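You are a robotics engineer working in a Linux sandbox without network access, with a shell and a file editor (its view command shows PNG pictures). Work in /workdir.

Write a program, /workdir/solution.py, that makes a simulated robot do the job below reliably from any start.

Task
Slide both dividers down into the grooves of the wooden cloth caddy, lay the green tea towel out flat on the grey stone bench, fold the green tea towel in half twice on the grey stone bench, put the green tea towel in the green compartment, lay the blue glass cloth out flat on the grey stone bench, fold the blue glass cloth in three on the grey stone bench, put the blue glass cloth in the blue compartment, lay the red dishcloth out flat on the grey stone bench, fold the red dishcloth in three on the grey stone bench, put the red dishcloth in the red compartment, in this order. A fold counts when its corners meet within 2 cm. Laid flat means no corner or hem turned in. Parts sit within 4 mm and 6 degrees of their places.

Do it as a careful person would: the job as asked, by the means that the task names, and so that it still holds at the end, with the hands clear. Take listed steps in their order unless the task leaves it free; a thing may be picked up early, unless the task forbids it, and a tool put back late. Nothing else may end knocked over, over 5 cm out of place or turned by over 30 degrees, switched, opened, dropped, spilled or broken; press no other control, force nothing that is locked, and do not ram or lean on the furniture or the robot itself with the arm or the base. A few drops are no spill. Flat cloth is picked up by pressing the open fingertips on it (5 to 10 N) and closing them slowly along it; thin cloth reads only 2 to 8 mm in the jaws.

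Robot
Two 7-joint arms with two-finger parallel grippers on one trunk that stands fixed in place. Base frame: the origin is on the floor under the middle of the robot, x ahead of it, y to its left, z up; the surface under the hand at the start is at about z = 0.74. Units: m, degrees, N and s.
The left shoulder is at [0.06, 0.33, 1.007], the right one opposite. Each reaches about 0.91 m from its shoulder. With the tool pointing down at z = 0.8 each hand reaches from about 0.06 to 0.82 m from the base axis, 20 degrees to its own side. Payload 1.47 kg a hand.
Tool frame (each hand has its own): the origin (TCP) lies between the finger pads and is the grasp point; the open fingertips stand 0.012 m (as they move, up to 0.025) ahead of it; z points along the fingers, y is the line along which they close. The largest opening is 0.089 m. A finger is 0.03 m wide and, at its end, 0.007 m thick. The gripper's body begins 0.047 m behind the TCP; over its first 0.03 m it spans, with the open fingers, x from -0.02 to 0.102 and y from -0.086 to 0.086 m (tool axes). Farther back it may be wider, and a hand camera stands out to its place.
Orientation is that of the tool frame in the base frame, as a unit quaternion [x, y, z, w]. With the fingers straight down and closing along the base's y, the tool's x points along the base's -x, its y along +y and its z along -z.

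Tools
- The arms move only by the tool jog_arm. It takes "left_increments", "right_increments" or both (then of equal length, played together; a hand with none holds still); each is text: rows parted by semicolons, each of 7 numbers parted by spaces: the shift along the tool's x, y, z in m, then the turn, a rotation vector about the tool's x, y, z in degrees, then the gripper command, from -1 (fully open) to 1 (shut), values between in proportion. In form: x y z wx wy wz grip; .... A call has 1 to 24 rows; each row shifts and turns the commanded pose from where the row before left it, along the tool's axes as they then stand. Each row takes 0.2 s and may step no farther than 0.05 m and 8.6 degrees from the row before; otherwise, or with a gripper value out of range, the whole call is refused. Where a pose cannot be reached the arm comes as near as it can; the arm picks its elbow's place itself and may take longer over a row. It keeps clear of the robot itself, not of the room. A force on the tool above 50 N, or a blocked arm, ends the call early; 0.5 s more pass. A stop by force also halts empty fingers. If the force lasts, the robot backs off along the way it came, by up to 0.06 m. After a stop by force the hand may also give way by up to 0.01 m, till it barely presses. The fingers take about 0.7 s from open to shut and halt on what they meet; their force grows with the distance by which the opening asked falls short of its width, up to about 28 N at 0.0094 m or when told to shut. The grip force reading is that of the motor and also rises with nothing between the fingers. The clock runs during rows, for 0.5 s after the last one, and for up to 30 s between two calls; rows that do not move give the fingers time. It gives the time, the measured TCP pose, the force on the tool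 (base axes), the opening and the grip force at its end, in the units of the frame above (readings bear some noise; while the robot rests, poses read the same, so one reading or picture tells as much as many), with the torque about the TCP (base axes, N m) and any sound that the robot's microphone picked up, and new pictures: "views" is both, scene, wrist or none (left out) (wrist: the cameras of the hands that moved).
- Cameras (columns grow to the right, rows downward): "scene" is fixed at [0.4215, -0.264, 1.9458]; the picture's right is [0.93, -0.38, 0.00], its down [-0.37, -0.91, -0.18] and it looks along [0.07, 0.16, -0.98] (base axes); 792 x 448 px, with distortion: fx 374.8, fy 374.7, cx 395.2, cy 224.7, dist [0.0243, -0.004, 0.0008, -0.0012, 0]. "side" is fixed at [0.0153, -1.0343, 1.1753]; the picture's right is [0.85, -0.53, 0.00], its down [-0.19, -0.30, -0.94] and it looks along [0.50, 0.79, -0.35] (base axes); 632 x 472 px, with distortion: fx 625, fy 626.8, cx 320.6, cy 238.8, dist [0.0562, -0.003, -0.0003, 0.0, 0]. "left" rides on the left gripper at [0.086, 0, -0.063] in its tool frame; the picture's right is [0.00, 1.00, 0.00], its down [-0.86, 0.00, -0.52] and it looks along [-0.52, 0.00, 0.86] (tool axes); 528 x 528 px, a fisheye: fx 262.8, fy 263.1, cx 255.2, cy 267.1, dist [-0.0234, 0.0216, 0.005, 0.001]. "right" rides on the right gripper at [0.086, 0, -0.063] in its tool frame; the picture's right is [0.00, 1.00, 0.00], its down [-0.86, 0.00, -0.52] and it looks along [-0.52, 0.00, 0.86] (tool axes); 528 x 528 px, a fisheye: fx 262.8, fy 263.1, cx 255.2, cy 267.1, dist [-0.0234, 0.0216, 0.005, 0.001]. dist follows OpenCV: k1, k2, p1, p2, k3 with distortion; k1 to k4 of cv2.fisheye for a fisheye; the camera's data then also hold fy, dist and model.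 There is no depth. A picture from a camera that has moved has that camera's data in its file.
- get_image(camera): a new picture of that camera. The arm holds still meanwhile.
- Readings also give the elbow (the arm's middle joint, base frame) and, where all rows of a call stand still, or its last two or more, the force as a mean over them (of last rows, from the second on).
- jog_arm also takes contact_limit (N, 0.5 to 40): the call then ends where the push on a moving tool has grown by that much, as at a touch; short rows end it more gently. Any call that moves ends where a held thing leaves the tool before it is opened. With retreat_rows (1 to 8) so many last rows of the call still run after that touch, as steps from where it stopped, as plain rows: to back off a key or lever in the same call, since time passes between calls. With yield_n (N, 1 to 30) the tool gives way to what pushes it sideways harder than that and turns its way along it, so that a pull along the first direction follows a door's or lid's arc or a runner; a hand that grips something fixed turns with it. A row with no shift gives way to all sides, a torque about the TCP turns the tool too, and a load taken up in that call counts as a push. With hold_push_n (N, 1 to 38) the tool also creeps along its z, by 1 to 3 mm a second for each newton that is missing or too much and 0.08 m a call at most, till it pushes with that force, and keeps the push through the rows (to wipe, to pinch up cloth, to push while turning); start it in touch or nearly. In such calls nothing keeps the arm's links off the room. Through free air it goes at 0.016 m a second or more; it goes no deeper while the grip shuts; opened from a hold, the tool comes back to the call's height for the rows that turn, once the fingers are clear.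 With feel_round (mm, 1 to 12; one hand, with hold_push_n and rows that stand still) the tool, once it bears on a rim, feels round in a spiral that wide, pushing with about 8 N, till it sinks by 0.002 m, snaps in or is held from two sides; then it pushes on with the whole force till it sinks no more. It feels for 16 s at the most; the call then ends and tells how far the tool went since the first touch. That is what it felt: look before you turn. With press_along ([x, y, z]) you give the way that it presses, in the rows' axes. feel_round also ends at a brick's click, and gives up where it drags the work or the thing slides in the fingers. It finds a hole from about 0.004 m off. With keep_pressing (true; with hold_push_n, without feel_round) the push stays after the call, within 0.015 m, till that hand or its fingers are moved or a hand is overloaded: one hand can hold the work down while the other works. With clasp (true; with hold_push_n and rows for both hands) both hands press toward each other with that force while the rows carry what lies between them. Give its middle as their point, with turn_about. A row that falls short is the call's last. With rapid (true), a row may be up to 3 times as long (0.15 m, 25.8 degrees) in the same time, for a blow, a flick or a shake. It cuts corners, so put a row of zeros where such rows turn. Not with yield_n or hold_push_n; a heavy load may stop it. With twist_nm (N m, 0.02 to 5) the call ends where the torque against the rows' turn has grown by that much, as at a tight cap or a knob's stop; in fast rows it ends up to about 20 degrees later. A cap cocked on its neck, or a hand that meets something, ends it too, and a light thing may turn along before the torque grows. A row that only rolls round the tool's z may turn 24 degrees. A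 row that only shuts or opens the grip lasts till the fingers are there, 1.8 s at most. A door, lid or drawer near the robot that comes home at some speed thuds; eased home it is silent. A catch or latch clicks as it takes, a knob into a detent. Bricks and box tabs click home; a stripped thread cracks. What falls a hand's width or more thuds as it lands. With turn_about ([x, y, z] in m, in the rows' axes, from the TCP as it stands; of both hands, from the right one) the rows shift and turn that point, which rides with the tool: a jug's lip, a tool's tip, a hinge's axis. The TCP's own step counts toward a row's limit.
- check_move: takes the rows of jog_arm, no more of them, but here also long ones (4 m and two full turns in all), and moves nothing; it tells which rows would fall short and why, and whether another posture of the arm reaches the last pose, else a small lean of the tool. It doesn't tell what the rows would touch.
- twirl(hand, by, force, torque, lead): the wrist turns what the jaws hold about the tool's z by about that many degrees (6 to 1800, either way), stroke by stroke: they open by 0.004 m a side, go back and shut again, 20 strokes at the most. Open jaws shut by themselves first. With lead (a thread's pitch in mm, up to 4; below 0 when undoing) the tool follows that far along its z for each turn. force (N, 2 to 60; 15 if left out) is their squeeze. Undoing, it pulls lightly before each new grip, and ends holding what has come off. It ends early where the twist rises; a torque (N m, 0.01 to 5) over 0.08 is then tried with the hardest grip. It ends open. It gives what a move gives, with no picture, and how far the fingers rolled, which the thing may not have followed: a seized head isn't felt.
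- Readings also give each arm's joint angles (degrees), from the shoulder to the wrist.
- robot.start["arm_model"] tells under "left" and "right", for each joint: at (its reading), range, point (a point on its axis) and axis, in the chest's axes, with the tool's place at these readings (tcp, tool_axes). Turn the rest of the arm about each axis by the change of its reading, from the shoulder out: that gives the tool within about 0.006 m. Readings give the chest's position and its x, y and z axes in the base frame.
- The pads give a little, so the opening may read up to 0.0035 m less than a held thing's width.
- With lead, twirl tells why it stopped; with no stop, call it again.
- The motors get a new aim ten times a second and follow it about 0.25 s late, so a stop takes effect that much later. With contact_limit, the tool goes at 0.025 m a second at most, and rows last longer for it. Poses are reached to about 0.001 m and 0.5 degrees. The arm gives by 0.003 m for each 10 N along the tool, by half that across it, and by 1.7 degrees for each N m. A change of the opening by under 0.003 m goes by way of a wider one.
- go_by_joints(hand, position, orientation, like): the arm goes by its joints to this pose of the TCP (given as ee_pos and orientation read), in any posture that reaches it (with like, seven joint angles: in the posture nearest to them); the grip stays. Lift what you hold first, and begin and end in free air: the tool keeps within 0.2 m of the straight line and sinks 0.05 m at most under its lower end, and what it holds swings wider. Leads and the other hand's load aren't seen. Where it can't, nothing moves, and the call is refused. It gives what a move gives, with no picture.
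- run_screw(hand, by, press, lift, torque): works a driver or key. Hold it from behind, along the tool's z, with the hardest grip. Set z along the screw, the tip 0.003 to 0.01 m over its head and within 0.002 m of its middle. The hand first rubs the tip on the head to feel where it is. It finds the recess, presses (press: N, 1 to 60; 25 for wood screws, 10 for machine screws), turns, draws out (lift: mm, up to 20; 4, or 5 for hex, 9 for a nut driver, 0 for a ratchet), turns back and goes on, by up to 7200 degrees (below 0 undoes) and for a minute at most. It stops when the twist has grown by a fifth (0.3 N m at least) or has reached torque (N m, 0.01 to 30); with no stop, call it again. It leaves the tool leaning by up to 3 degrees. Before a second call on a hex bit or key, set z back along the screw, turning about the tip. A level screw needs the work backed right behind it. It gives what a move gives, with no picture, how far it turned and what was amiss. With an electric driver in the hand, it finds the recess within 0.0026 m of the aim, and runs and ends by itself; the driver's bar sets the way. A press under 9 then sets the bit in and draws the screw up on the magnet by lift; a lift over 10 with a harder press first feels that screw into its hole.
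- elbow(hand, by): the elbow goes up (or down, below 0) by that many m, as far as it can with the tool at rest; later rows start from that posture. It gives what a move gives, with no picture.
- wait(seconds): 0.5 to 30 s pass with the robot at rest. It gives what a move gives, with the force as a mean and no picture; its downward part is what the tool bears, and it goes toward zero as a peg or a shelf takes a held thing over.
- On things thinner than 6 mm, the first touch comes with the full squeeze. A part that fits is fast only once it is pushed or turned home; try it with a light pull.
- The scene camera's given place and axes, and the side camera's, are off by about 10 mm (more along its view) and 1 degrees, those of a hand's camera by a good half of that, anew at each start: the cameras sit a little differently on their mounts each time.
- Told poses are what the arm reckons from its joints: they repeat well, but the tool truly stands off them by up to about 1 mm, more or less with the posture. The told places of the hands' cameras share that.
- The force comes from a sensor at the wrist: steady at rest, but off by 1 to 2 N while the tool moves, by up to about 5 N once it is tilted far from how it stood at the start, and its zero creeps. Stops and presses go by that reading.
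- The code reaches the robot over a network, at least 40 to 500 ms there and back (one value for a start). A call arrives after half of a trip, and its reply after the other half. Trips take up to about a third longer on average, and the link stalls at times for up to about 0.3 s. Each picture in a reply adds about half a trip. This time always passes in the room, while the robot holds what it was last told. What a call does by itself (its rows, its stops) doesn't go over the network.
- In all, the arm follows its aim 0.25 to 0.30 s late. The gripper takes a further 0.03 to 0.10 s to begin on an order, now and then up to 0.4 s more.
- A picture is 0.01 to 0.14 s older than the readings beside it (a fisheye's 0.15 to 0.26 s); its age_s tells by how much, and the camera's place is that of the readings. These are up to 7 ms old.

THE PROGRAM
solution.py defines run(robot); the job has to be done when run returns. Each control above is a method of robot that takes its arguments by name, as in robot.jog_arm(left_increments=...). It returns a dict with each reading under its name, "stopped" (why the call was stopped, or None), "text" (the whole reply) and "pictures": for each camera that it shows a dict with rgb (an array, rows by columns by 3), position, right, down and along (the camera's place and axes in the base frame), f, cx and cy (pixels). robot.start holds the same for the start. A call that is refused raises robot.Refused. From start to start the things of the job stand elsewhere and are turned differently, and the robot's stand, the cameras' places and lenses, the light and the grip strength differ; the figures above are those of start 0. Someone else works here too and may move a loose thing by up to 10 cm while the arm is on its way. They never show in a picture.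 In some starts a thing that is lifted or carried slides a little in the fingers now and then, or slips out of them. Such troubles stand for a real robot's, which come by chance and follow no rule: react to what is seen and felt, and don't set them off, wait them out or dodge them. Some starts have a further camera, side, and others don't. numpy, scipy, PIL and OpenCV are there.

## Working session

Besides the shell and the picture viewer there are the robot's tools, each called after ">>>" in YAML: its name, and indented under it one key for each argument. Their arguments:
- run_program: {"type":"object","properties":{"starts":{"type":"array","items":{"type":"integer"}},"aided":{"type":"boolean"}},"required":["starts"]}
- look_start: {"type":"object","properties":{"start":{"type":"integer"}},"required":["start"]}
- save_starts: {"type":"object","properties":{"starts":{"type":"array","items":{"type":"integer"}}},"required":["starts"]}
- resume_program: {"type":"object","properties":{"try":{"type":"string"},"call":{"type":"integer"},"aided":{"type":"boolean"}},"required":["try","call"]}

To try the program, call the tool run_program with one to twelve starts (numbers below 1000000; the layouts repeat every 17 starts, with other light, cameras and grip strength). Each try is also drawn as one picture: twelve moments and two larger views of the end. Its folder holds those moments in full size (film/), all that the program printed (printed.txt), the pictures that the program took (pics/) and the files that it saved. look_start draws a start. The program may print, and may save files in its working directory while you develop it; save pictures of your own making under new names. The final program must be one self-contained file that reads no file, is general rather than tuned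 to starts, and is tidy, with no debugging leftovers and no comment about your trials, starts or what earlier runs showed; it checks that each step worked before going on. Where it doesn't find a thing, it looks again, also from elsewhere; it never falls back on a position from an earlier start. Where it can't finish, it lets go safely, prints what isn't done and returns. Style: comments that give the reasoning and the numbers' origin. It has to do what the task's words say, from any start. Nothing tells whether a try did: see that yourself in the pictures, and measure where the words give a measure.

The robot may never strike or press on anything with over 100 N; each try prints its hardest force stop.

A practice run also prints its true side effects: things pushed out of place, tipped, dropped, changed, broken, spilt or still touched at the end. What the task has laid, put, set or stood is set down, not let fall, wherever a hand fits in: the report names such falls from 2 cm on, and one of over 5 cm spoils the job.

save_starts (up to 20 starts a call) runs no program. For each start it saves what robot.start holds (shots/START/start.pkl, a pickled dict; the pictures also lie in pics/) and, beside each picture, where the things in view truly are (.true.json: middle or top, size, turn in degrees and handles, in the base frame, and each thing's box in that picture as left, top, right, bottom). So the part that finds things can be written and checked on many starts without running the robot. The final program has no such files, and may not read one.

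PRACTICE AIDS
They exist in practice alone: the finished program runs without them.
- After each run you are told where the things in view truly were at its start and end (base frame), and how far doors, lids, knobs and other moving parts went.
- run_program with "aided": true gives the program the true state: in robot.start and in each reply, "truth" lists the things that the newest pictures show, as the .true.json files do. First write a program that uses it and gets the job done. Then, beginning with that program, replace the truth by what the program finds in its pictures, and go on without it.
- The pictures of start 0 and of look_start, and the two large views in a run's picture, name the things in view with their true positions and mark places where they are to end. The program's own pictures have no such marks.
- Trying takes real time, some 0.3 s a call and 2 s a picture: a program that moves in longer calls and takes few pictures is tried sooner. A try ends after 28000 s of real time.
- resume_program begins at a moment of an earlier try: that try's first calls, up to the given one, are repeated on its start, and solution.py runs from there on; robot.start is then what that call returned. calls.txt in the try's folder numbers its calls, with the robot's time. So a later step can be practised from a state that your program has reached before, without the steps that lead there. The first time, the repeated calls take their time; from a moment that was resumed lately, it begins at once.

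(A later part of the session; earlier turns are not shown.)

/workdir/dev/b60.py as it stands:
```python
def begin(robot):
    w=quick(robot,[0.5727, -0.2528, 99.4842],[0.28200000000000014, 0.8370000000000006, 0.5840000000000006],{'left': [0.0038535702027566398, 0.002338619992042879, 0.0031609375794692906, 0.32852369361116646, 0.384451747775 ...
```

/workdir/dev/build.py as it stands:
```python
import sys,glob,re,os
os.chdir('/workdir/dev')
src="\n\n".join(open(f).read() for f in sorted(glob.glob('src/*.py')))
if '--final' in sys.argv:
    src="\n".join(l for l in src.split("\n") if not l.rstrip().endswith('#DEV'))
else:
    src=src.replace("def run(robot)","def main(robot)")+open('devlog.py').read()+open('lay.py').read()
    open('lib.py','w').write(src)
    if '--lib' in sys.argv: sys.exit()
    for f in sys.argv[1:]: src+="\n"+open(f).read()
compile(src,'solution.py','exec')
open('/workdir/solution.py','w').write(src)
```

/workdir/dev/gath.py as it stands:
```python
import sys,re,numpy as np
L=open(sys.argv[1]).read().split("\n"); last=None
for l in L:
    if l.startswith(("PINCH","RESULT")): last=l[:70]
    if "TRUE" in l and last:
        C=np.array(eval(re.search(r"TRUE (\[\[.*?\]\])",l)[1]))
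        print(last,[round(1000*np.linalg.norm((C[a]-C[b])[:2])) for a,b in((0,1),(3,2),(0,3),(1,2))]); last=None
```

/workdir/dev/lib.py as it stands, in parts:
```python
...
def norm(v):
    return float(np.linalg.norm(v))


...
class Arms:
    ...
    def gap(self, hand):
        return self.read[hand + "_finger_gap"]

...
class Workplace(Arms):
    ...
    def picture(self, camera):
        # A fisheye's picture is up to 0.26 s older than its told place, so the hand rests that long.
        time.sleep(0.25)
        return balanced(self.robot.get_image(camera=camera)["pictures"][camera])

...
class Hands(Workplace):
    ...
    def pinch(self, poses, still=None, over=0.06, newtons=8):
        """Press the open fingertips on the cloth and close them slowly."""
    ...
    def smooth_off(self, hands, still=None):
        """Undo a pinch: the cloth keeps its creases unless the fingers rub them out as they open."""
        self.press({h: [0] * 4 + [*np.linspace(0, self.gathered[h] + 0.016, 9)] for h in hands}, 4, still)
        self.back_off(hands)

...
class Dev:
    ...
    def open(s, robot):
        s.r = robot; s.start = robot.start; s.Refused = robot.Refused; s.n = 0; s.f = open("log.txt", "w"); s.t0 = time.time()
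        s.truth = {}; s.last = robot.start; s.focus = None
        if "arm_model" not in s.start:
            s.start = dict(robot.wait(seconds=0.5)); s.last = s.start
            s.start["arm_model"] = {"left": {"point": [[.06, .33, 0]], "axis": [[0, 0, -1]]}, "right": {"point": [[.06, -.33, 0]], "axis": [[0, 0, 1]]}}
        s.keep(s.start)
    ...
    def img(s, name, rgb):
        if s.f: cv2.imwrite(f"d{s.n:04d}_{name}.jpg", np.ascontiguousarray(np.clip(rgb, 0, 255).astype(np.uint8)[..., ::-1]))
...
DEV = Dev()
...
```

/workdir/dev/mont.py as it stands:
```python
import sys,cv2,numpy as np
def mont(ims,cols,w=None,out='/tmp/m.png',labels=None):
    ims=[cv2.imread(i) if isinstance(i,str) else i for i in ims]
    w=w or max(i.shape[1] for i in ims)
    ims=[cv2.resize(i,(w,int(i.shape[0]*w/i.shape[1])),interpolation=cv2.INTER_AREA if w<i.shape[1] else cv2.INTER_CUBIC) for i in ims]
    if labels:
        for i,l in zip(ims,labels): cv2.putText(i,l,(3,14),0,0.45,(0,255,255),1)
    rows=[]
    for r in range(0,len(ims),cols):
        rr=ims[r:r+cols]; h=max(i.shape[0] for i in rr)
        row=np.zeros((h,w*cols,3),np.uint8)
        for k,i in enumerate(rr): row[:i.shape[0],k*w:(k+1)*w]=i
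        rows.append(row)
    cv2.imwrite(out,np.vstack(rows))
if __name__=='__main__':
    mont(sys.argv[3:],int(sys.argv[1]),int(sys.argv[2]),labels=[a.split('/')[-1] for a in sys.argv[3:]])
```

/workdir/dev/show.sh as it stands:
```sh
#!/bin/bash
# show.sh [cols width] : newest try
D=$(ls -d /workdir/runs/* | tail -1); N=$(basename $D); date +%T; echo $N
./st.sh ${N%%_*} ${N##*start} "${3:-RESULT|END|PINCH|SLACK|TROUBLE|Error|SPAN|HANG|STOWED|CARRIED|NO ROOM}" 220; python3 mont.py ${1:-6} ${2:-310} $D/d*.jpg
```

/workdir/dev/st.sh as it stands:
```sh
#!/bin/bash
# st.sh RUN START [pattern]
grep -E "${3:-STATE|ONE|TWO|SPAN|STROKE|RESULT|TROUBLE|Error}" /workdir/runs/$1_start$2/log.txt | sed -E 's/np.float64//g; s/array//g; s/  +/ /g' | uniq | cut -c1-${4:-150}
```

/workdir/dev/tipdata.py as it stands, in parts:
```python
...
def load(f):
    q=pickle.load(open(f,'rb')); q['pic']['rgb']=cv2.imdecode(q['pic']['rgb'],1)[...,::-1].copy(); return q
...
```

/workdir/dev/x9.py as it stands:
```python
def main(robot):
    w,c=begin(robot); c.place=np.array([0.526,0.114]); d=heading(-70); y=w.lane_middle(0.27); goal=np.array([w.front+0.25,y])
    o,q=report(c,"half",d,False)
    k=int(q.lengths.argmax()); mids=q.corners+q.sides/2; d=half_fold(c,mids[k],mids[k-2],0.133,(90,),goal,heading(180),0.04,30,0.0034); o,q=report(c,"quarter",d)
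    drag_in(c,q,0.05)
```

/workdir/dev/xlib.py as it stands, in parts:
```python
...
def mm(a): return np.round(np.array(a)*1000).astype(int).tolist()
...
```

View /tmp/m.png

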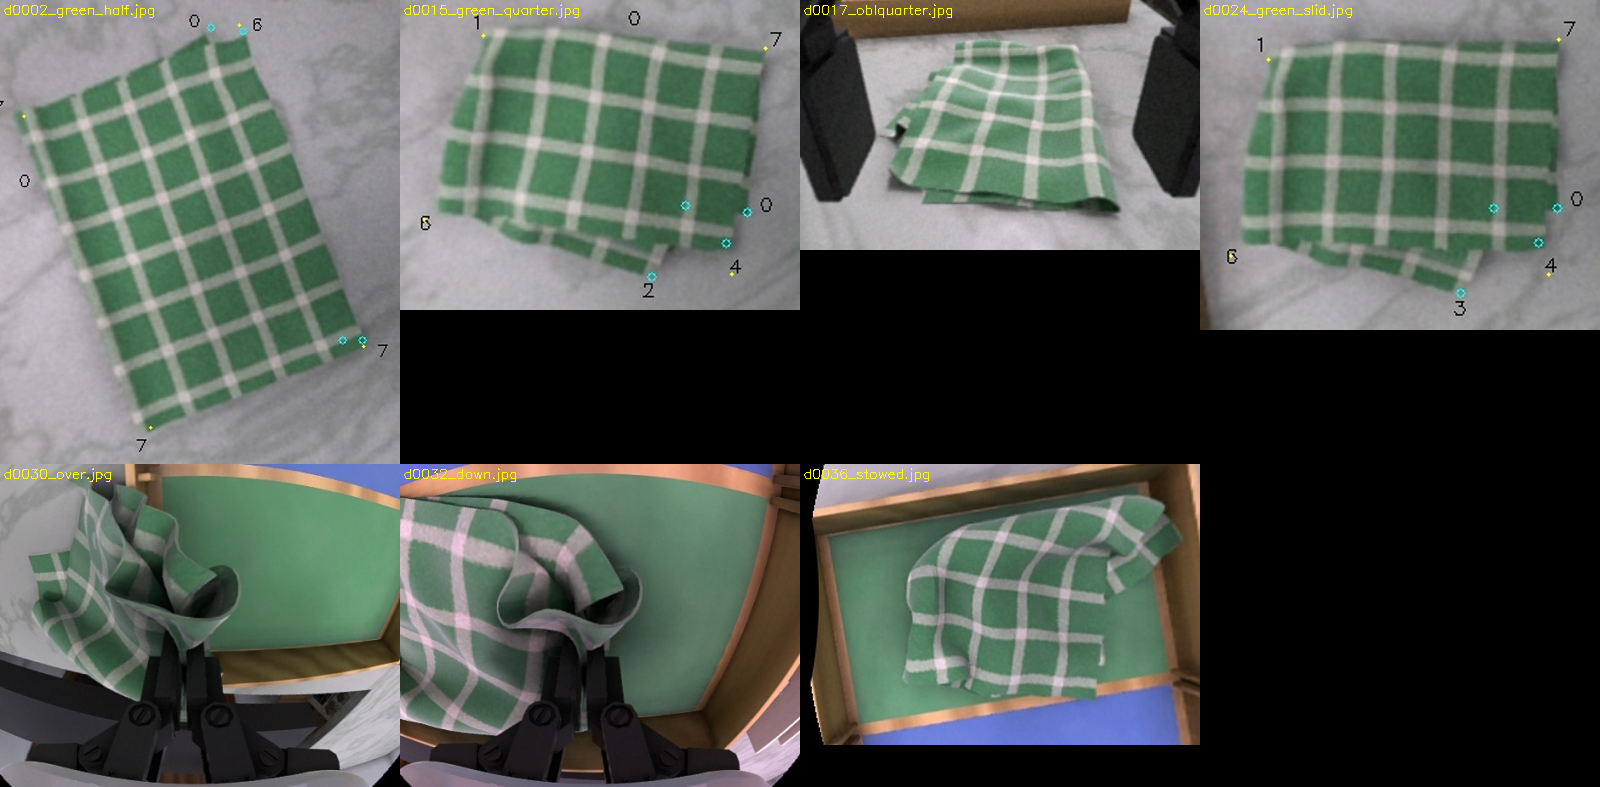

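```bash
cd /workdir/dev
cat >> xlib.py <<'EOF'
def deep_pinch(c,poses,least,newtons,tries=4):
    w=c.work
    for k in range(tries):
        w.pinch(poses,newtons=newtons)
        for h in poses: DEV.img("pinch"+h,w.picture(h)["rgb"][130:450,60:460]*1.25)
        if all(w.gap(h)>=least[h] for h in poses) or k==tries-1: return
        for h in poses: w.gathered[h]-=0.016
        w.smooth_off(list(poses))
EOF
sed -i 's/w.pinch(poses,newtons=N);/deep_pinch(c,poses,{"left":least,"right":least},N);/; s/gap=0.045,N=8):/gap=0.045,N=8,least=0):/; s/w.pinch({"right":pose},newtons=14);/deep_pinch(c,{"right":pose},{"right":least},N);/; s/margin=0.012,high=0.1):/margin=0.012,high=0.1,least=0.0065,N=34):/' xlib.py
sed -i 's/0.065,14)/0.04,30,0.0034)/; s/drag_in(c,q)/drag_in(c,q,0.05)/' x9.py
python3 build.py xlib.py b60.py x9.py
```

```text
(no output)
```

>>> resume_program:
  try: "022_start60"
  call: 156
  aided: true

```text
start 60: the program ran to its end; ended at 520 s after 35 calls; force stops 0; side effects: linen towel is still touched; picture: runs/025_start60/film.png
truly, at the start (base frame, m): wooden cloth caddy middle [0.573, -0.252, 0.765], turned 100.0 degrees; caddy divider middle [0.514, -0.501, 0.766], turned 1.0 degrees; caddy divider middle [0.514, -0.545, 0.766], turned 1.0 degrees; green tea towel middle [0.69, 0.319, 0.76], its own corners [[0.761, 0.329, 0.741], [0.648, 0.342, 0.741], [0.67, 0.244, 0.755], [0.745, 0.229, 0.743]], 17% lying open; grey stone bench top [0.562, -0.35, 0.74], turned -90.0 degrees; green compartment top [0.455, -0.272, 0.745], turned 100.0 degrees; blue glass cloth middle [0.343, 0.323, 0.756], its own corners [[0.402, 0.389, 0.744], [0.439, 0.344, 0.759], [0.309, 0.227, 0.741], [0.333, 0.343, 0.781]], 32% lying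 open; blue compartment top [0.601, -0.247, 0.745], turned 100.0 degrees; red dishcloth middle [0.529, 0.338, 0.757], its own corners [[0.539, 0.346, 0.741], [0.503, 0.308, 0.741], [0.513, 0.406, 0.755], [0.588, 0.378, 0.741]], 21% lying open; red compartment top [0.718, -0.227, 0.745], turned 100.0 degrees
truly, at the end (base frame, m): wooden cloth caddy middle [0.573, -0.252, 0.765], turned 100.0 degrees; caddy divider middle [0.514, -0.501, 0.766], turned 1.0 degrees; caddy divider middle [0.514, -0.545, 0.766], turned 1.0 degrees; green tea towel middle [0.534, 0.099, 0.751], its own corners [[0.395, 0.124, 0.741], [0.615, 0.217, 0.741], [0.606, 0.231, 0.751], [0.392, 0.146, 0.741]], 41% lying open; grey stone bench top [0.562, -0.35, 0.74], turned -90.0 degrees; green compartment top [0.455, -0.272, 0.745], turned 100.0 degrees; blue glass cloth middle [0.37, -0.775, 0.754], its own corners [[0.429, -0.807, 0.741], [0.416, -0.817, 0.746], [0.397, -0.849, 0.743], [0.382, -0.756, 0.743]], 27% lying open; blue compartment top [0.601, -0.247, 0.745], turned 100.0 degrees; red dishcloth middle [0.396, -1.018, 0.755], its own corners [[0.371, -1.032, 0.753], [0.424, -0.976, 0.741], [0.376, -1.105, 0.742], [0.361, -0.999, 0.741]], 20% lying open; red compartment top [0.718, -0.227, 0.745], turned 100.0 degrees
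258, in carry
    return self.move(*self.eased(self.track(waypoints, 0.9 * speed))[1:], speed=speed, **options)
           ~~~~~~~~~^^^^^^^^^^^^^^^^^^^^^^^^^^^^^^^^^^^^^^^^^^^^^^^^^^^^^^^^^^^^^^^^^^^^^^^^^^^^^
  File "solution.py", line 279, in move
    raise Trouble(stopped)
<run_path>.Trouble: stopped in row 4 (left hand): the held thing left the tool; the commanded pose is now the measured one
```

```bash
cd /workdir/dev; ./show.sh 6 300
```

```text
15:05:09
025_start60
RESULT half [[-92, -136, 0], [-69, -148, 0], [-97, 133, 10], [-82, 127, 0]] len [273, 185, 279, 190] mid [526, 114] top 17 0.51
PINCH {'left': (0.04, 0.0029, 10.6), 'right': (0.04, 0.0024, 12.4)}
SLACK {'left': (0.0024, 28.0), 'right': (0.0019, 28.1)}
PINCH {'left': (0.04, 0.0029, 10.6), 'right': (0.04, 0.0029, 27.9)}
SLACK {'left': (0.0024, 27.6)}
PINCH {'left': (0.04, 0.0029, 13.1), 'right': (0.04, 0.004, 21.8)}
SLACK {'left': (0.0024, 27.4)}
PINCH {'left': (0.04, 0.0416, 15.1), 'right': (0.04, 0.0051, 4.6)}
SLACK {'right': (0.0029, 27.7)}
END extent [[7, 59], [80, 56]] 111 -22
```

View /tmp/m.png

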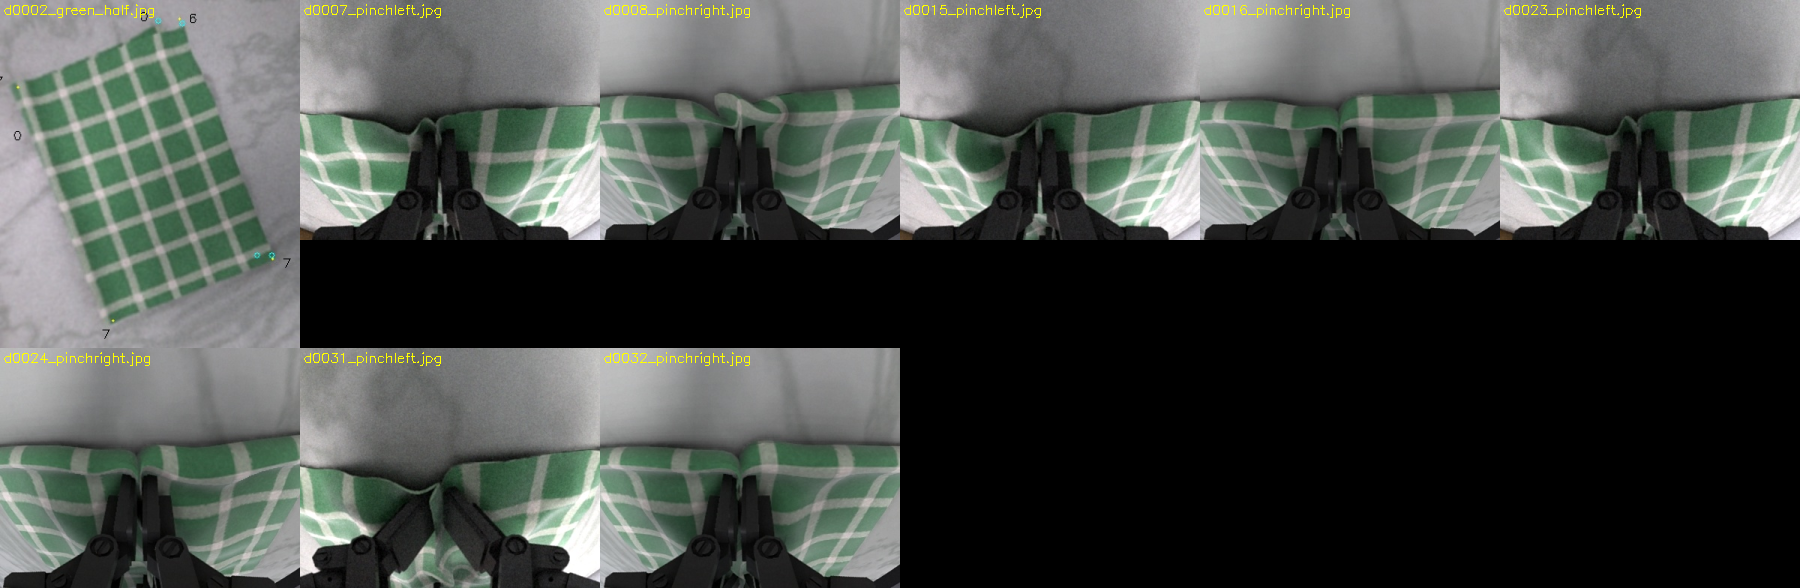

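```bash
cd /workdir/dev; python3 gath.py /workdir/runs/025_start60/log.txt; python3 gath.py /workdir/runs/024_start60/log.txt; cat > crop.py <<'EOF'
import sys,pickle,cv2,numpy as np
r0,r1,c0,c1,k=map(int,sys.argv[1:6]); ims=[]
for f in sys.argv[6:]:
    im=cv2.imdecode(pickle.load(open(f,'rb'))['pic']['rgb'],1)[r0:r1,c0:c1].astype(float); im=255*(im/255)**0.7
    ims.append(cv2.resize(im.astype(np.uint8),None,fx=k,fy=k,interpolation=cv2.INTER_CUBIC))
cv2.imwrite('/tmp/m.png',np.hstack(ims))
EOF
ls /workdir/runs/024_start60/*.pkl | head -5; python3 crop.py 130 400 110 410 2 /workdir/runs/025_start60/p0007_left.pkl /workdir/runs/024_start60/p0006_left.pkl /workdir/runs/024_start60/p0007_right.pkl
```

```text
PINCH {'left': (0.04, 0.0029, 10.6), 'right': (0.04, 0.0024, 12.4)} [251, 230, 29, 13]
PINCH {'left': (0.04, 0.0029, 10.6), 'right': (0.04, 0.0029, 27.9)} [233, 216, 24, 15]
PINCH {'left': (0.04, 0.0029, 13.1), 'right': (0.04, 0.004, 21.8)} [238, 225, 24, 16]
PINCH {'left': (0.04, 0.0416, 15.1), 'right': (0.04, 0.0051, 4.6)} [224, 209, 22, 16]
PINCH {'left': (0.065, 0.0131, 27.1), 'right': (0.065, 0.0035, 27.8)} [229, 219, 25, 16]
RESULT quarter [[-96, -34, 0], [-73, -88, 14], [-51, -103, 0], [-45, - [56, 27, 44, 58]
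PINCH {'right': (0.06, 0.0048, 28.4)} [60, 94, 76, 34]
/workdir/runs/024_start60/p0000_left.pkl
/workdir/runs/024_start60/p0002_left.pkl
/workdir/runs/024_start60/p0006_left.pkl
/workdir/runs/024_start60/p0007_right.pkl
/workdir/runs/024_start60/p0009_scene.pkl
```

View /tmp/m.png

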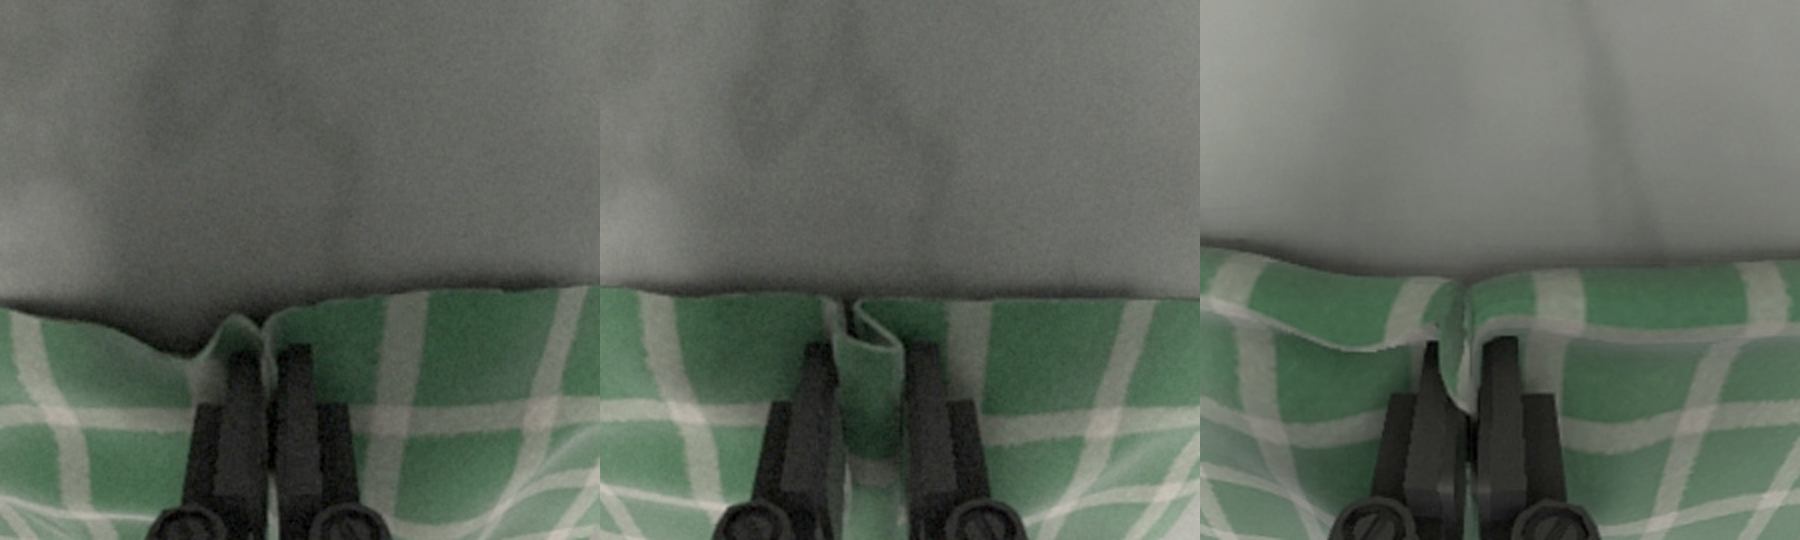

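```bash
cd /workdir/dev; python3 crop.py 110 370 60 300 3 /workdir/runs/024_start60/p0030_right.pkl; cp /tmp/m.png /tmp/a.png; python3 crop.py 150 410 160 340 3 /workdir/runs/023_start60/p0055_right.pkl /workdir/runs/023_start60/p0087_right.pkl; python3 -c "
import cv2,numpy as np
cv2.imwrite('/tmp/m.png',np.hstack([cv2.imread('/tmp/a.png'),cv2.imread('/tmp/m.png')]))"
```

```text
(no output)
```

View /tmp/m.png

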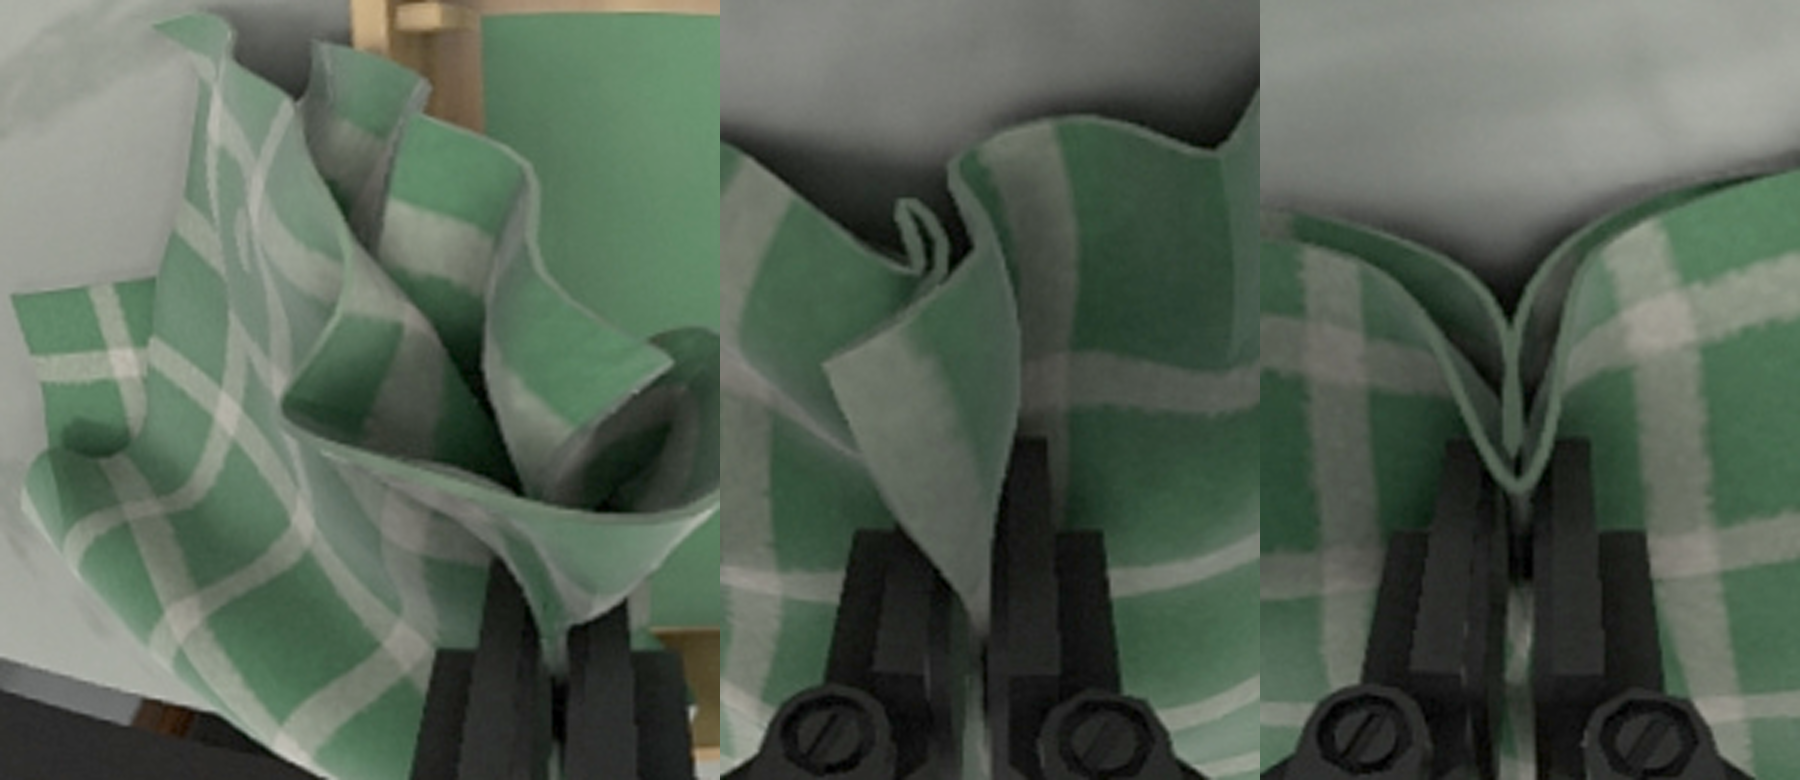

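```bash
cd /workdir/dev; cat > pitch.py <<'EOF'
import glob,pickle,numpy as np,collections
D=collections.defaultdict(set)
for f in glob.glob('/workdir/runs/*/p*.pkl'):
    T=pickle.load(open(f,'rb')).get('truth') or {}
    if not isinstance(T,dict): continue
    for k,v in T.items():
        for t in v:
            if 'own_corners' in t:
                for a in t['corners']:
                    for b in t['own_corners']:
                        d=np.subtract(a,b)
                        if 0.003<np.linalg.norm(d)<0.1: D[k.split()[0]].add((f.split('/')[3].split('_')[1],tuple(np.round(d*250).astype(int)),round(1000*np.linalg.norm(d))))
for k,v in D.items():
    h=np.bincount([x[2] for x in v],minlength=100); print(k,len(v),' '.join(f"{i}:{n}" for i,n in enumerate(h) if n>1))
EOF
python3 pitch.py
```

```text
green 410 12:2 15:4 16:12 17:14 18:8 19:6 22:3 23:4 24:5 25:4 26:4 27:5 28:3 29:5 30:7 31:4 32:5 33:2 34:9 35:2 36:3 37:4 38:6 39:3 41:3 42:6 43:4 44:2 45:8 46:5 47:5 48:4 49:6 50:13 51:5 53:3 54:6 55:10 56:4 58:3 59:3 60:2 61:3 65:12 66:7 67:5 68:2 69:2 70:2 71:2 72:4 73:5 74:2 75:2 76:7 77:4 78:7 79:7 80:14 81:7 82:4 83:3 84:8 85:4 86:6 87:5 88:4 89:5 90:6 91:6 92:4 93:10 95:8 96:4 98:6 99:4 100:3
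blue 533 10:3 11:2 12:3 13:2 14:5 15:14 16:4 17:2 19:4 20:10 21:9 22:3 23:3 24:2 25:3 26:3 28:3 29:6 30:11 31:6 32:4 37:2 40:2 41:2 42:14 43:9 44:9 45:5 46:12 47:3 48:5 49:3 50:3 52:2 54:8 55:2 56:6 58:10 59:8 60:12 61:25 62:9 63:4 64:17 65:4 66:4 67:6 68:7 69:10 70:7 71:12 72:5 73:9 74:10 75:6 76:6 77:2 78:3 79:4 80:7 81:5 82:17 83:2 84:5 85:9 86:4 87:10 88:17 89:5 90:3 91:14 92:3 93:3 94:10 95:7 96:4 97:4 98:13 99:9 100:4
red 570 14:9 15:28 16:15 18:3 20:5 21:2 22:5 26:5 27:4 28:8 29:20 30:7 31:13 32:2 33:3 34:2 35:3 38:3 39:3 40:4 41:13 42:4 43:4 44:7 45:7 46:3 47:4 48:2 49:5 50:3 52:4 53:3 54:2 55:2 56:16 57:9 58:3 59:5 60:7 61:5 62:3 64:7 65:4 66:5 67:13 68:8 69:5 70:9 71:6 72:5 73:11 74:11 75:7 76:8 77:4 78:4 79:7 80:16 81:13 82:6 83:11 84:15 85:8 86:4 87:2 88:2 89:16 90:21 91:5 92:6 93:9 94:8 95:5 96:7 97:10 98:5 99:20 100:2
```

```bash
cd /workdir/dev; ls -d /workdir/runs/013*; cat e8.py | head -20; cat mont.py; python3 mont.py 12 160 $(for s in 52 53 55 56 57 59; do ls /workdir/runs/013_start$s/d*.jpg | head -12; done)
```

```text
/workdir/runs/013_start51
/workdir/runs/013_start52
/workdir/runs/013_start53
/workdir/runs/013_start54
/workdir/runs/013_start55
/workdir/runs/013_start56
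/workdir/runs/013_start57
/workdir/runs/013_start58
/workdir/runs/013_start59
/workdir/runs/013_start60
def truth(c): return np.array(DEV.cloth(c.colour)["own_corners"])
VARS=[("G",0,0),("G",30,0),("B",0,0),("B",0,80),("B",30,0),("G",30,0)]
def variant(V,corner,go,inward):
    b=unit(go+inward)
    return {"B":Hold(corner+0.022*b,bearing(b),0.036,0),"G":Hold(corner+0.0*go+0.028*inward,bearing(go),0.038,0)}[V]
def arc(w,shifts,lean,yaw,layers=1):
    now={h:w.pose(h) for h in shifts}; way=[]
    for a in np.linspace(0,np.pi,9)[1:]:
        f=(1-np.cos(a))/2
        way.append({h:tip_pose(at(p.tip[:2]+f*shifts[h],BENCH_Z+0.004+f*(0.006*layers+lean/5000)+0.33*norm(shifts[h])*np.sin(a)),p.yaw-f*yaw*SIDE[h]*np.sign(shifts[h][0]),p.lean*(1-f)-unit(shifts[h])*lean*f) for h,p in now.items()})
    w.carry(*way,speed=0.12); DEV.log("END",{h:w.pose(h).lean.round() for h in shifts}); w.picture("left"); w.let_go(list(shifts),0.03)
def fold2h(w,c,R,L,toR,toL,var):
    V,lean,yaw=var; go=unit(toR-R+toL-L); C0=truth(c); ids=[int(np.linalg.norm(C0[:,:2]-p,axis=1).argmin()) for p in (R,L)]
    poses=c.pair_plan({"right":variant(V,R,go,unit(L-R)),"left":variant(V,L,go,unit(R-L))})[1]; w.pinch(poses)
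    less=0.025 if V=="B" else 0.01
    arc(w,{"right":toR-R-less*go,"left":toL-L-less*go},lean,yaw)
    o=c.see(); C=truth(c); ax=np.array([go,across(go)]); rest=[i for i in range(4) if i not in ids]
    err=[np.r_[ax@(C[i,:2]-q[:2]),C[i,2]-.741].dot(1000).round().astype(int).tolist() for i,q in ((ids[0],toR),(ids[1],toL),(rest[0],C0[rest[0]]),(rest[1],C0[rest[1]]))]
    q=Quad(o); DEV.log("RESULT",var,err,(q.lengths*1000).round()); DEV.draw(o,"_"+"".join(map(str,var)),q,str(err[:2]).replace(" ","")); return o,q
def stow(w,c,q):
import sys,cv2,numpy as np
def mont(ims,cols,w=None,out='/tmp/m.png',labels=None):
    ims=[cv2.imread(i) if isinstance(i,str) else i for i in ims]
    w=w or max(i.shape[1] for i in ims)
    ims=[cv2.resize(i,(w,int(i.shape[0]*w/i.shape[1])),interpolation=cv2.INTER_AREA if w<i.shape[1] else cv2.INTER_CUBIC) for i in ims]
    if labels:
        for i,l in zip(ims,labels): cv2.putText(i,l,(3,14),0,0.45,(0,255,255),1)
    rows=[]
    for r in range(0,len(ims),cols):
        rr=ims[r:r+cols]; h=max(i.shape[0] for i in rr)
        row=np.zeros((h,w*cols,3),np.uint8)
        for k,i in enumerate(rr): row[:i.shape[0],k*w:(k+1)*w]=i
        rows.append(row)
    cv2.imwrite(out,np.vstack(rows))
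if __name__=='__main__':
    mont(sys.argv[3:],int(sys.argv[1]),int(sys.argv[2]),labels=[a.split('/')[-1] for a in sys.argv[3:]])
```

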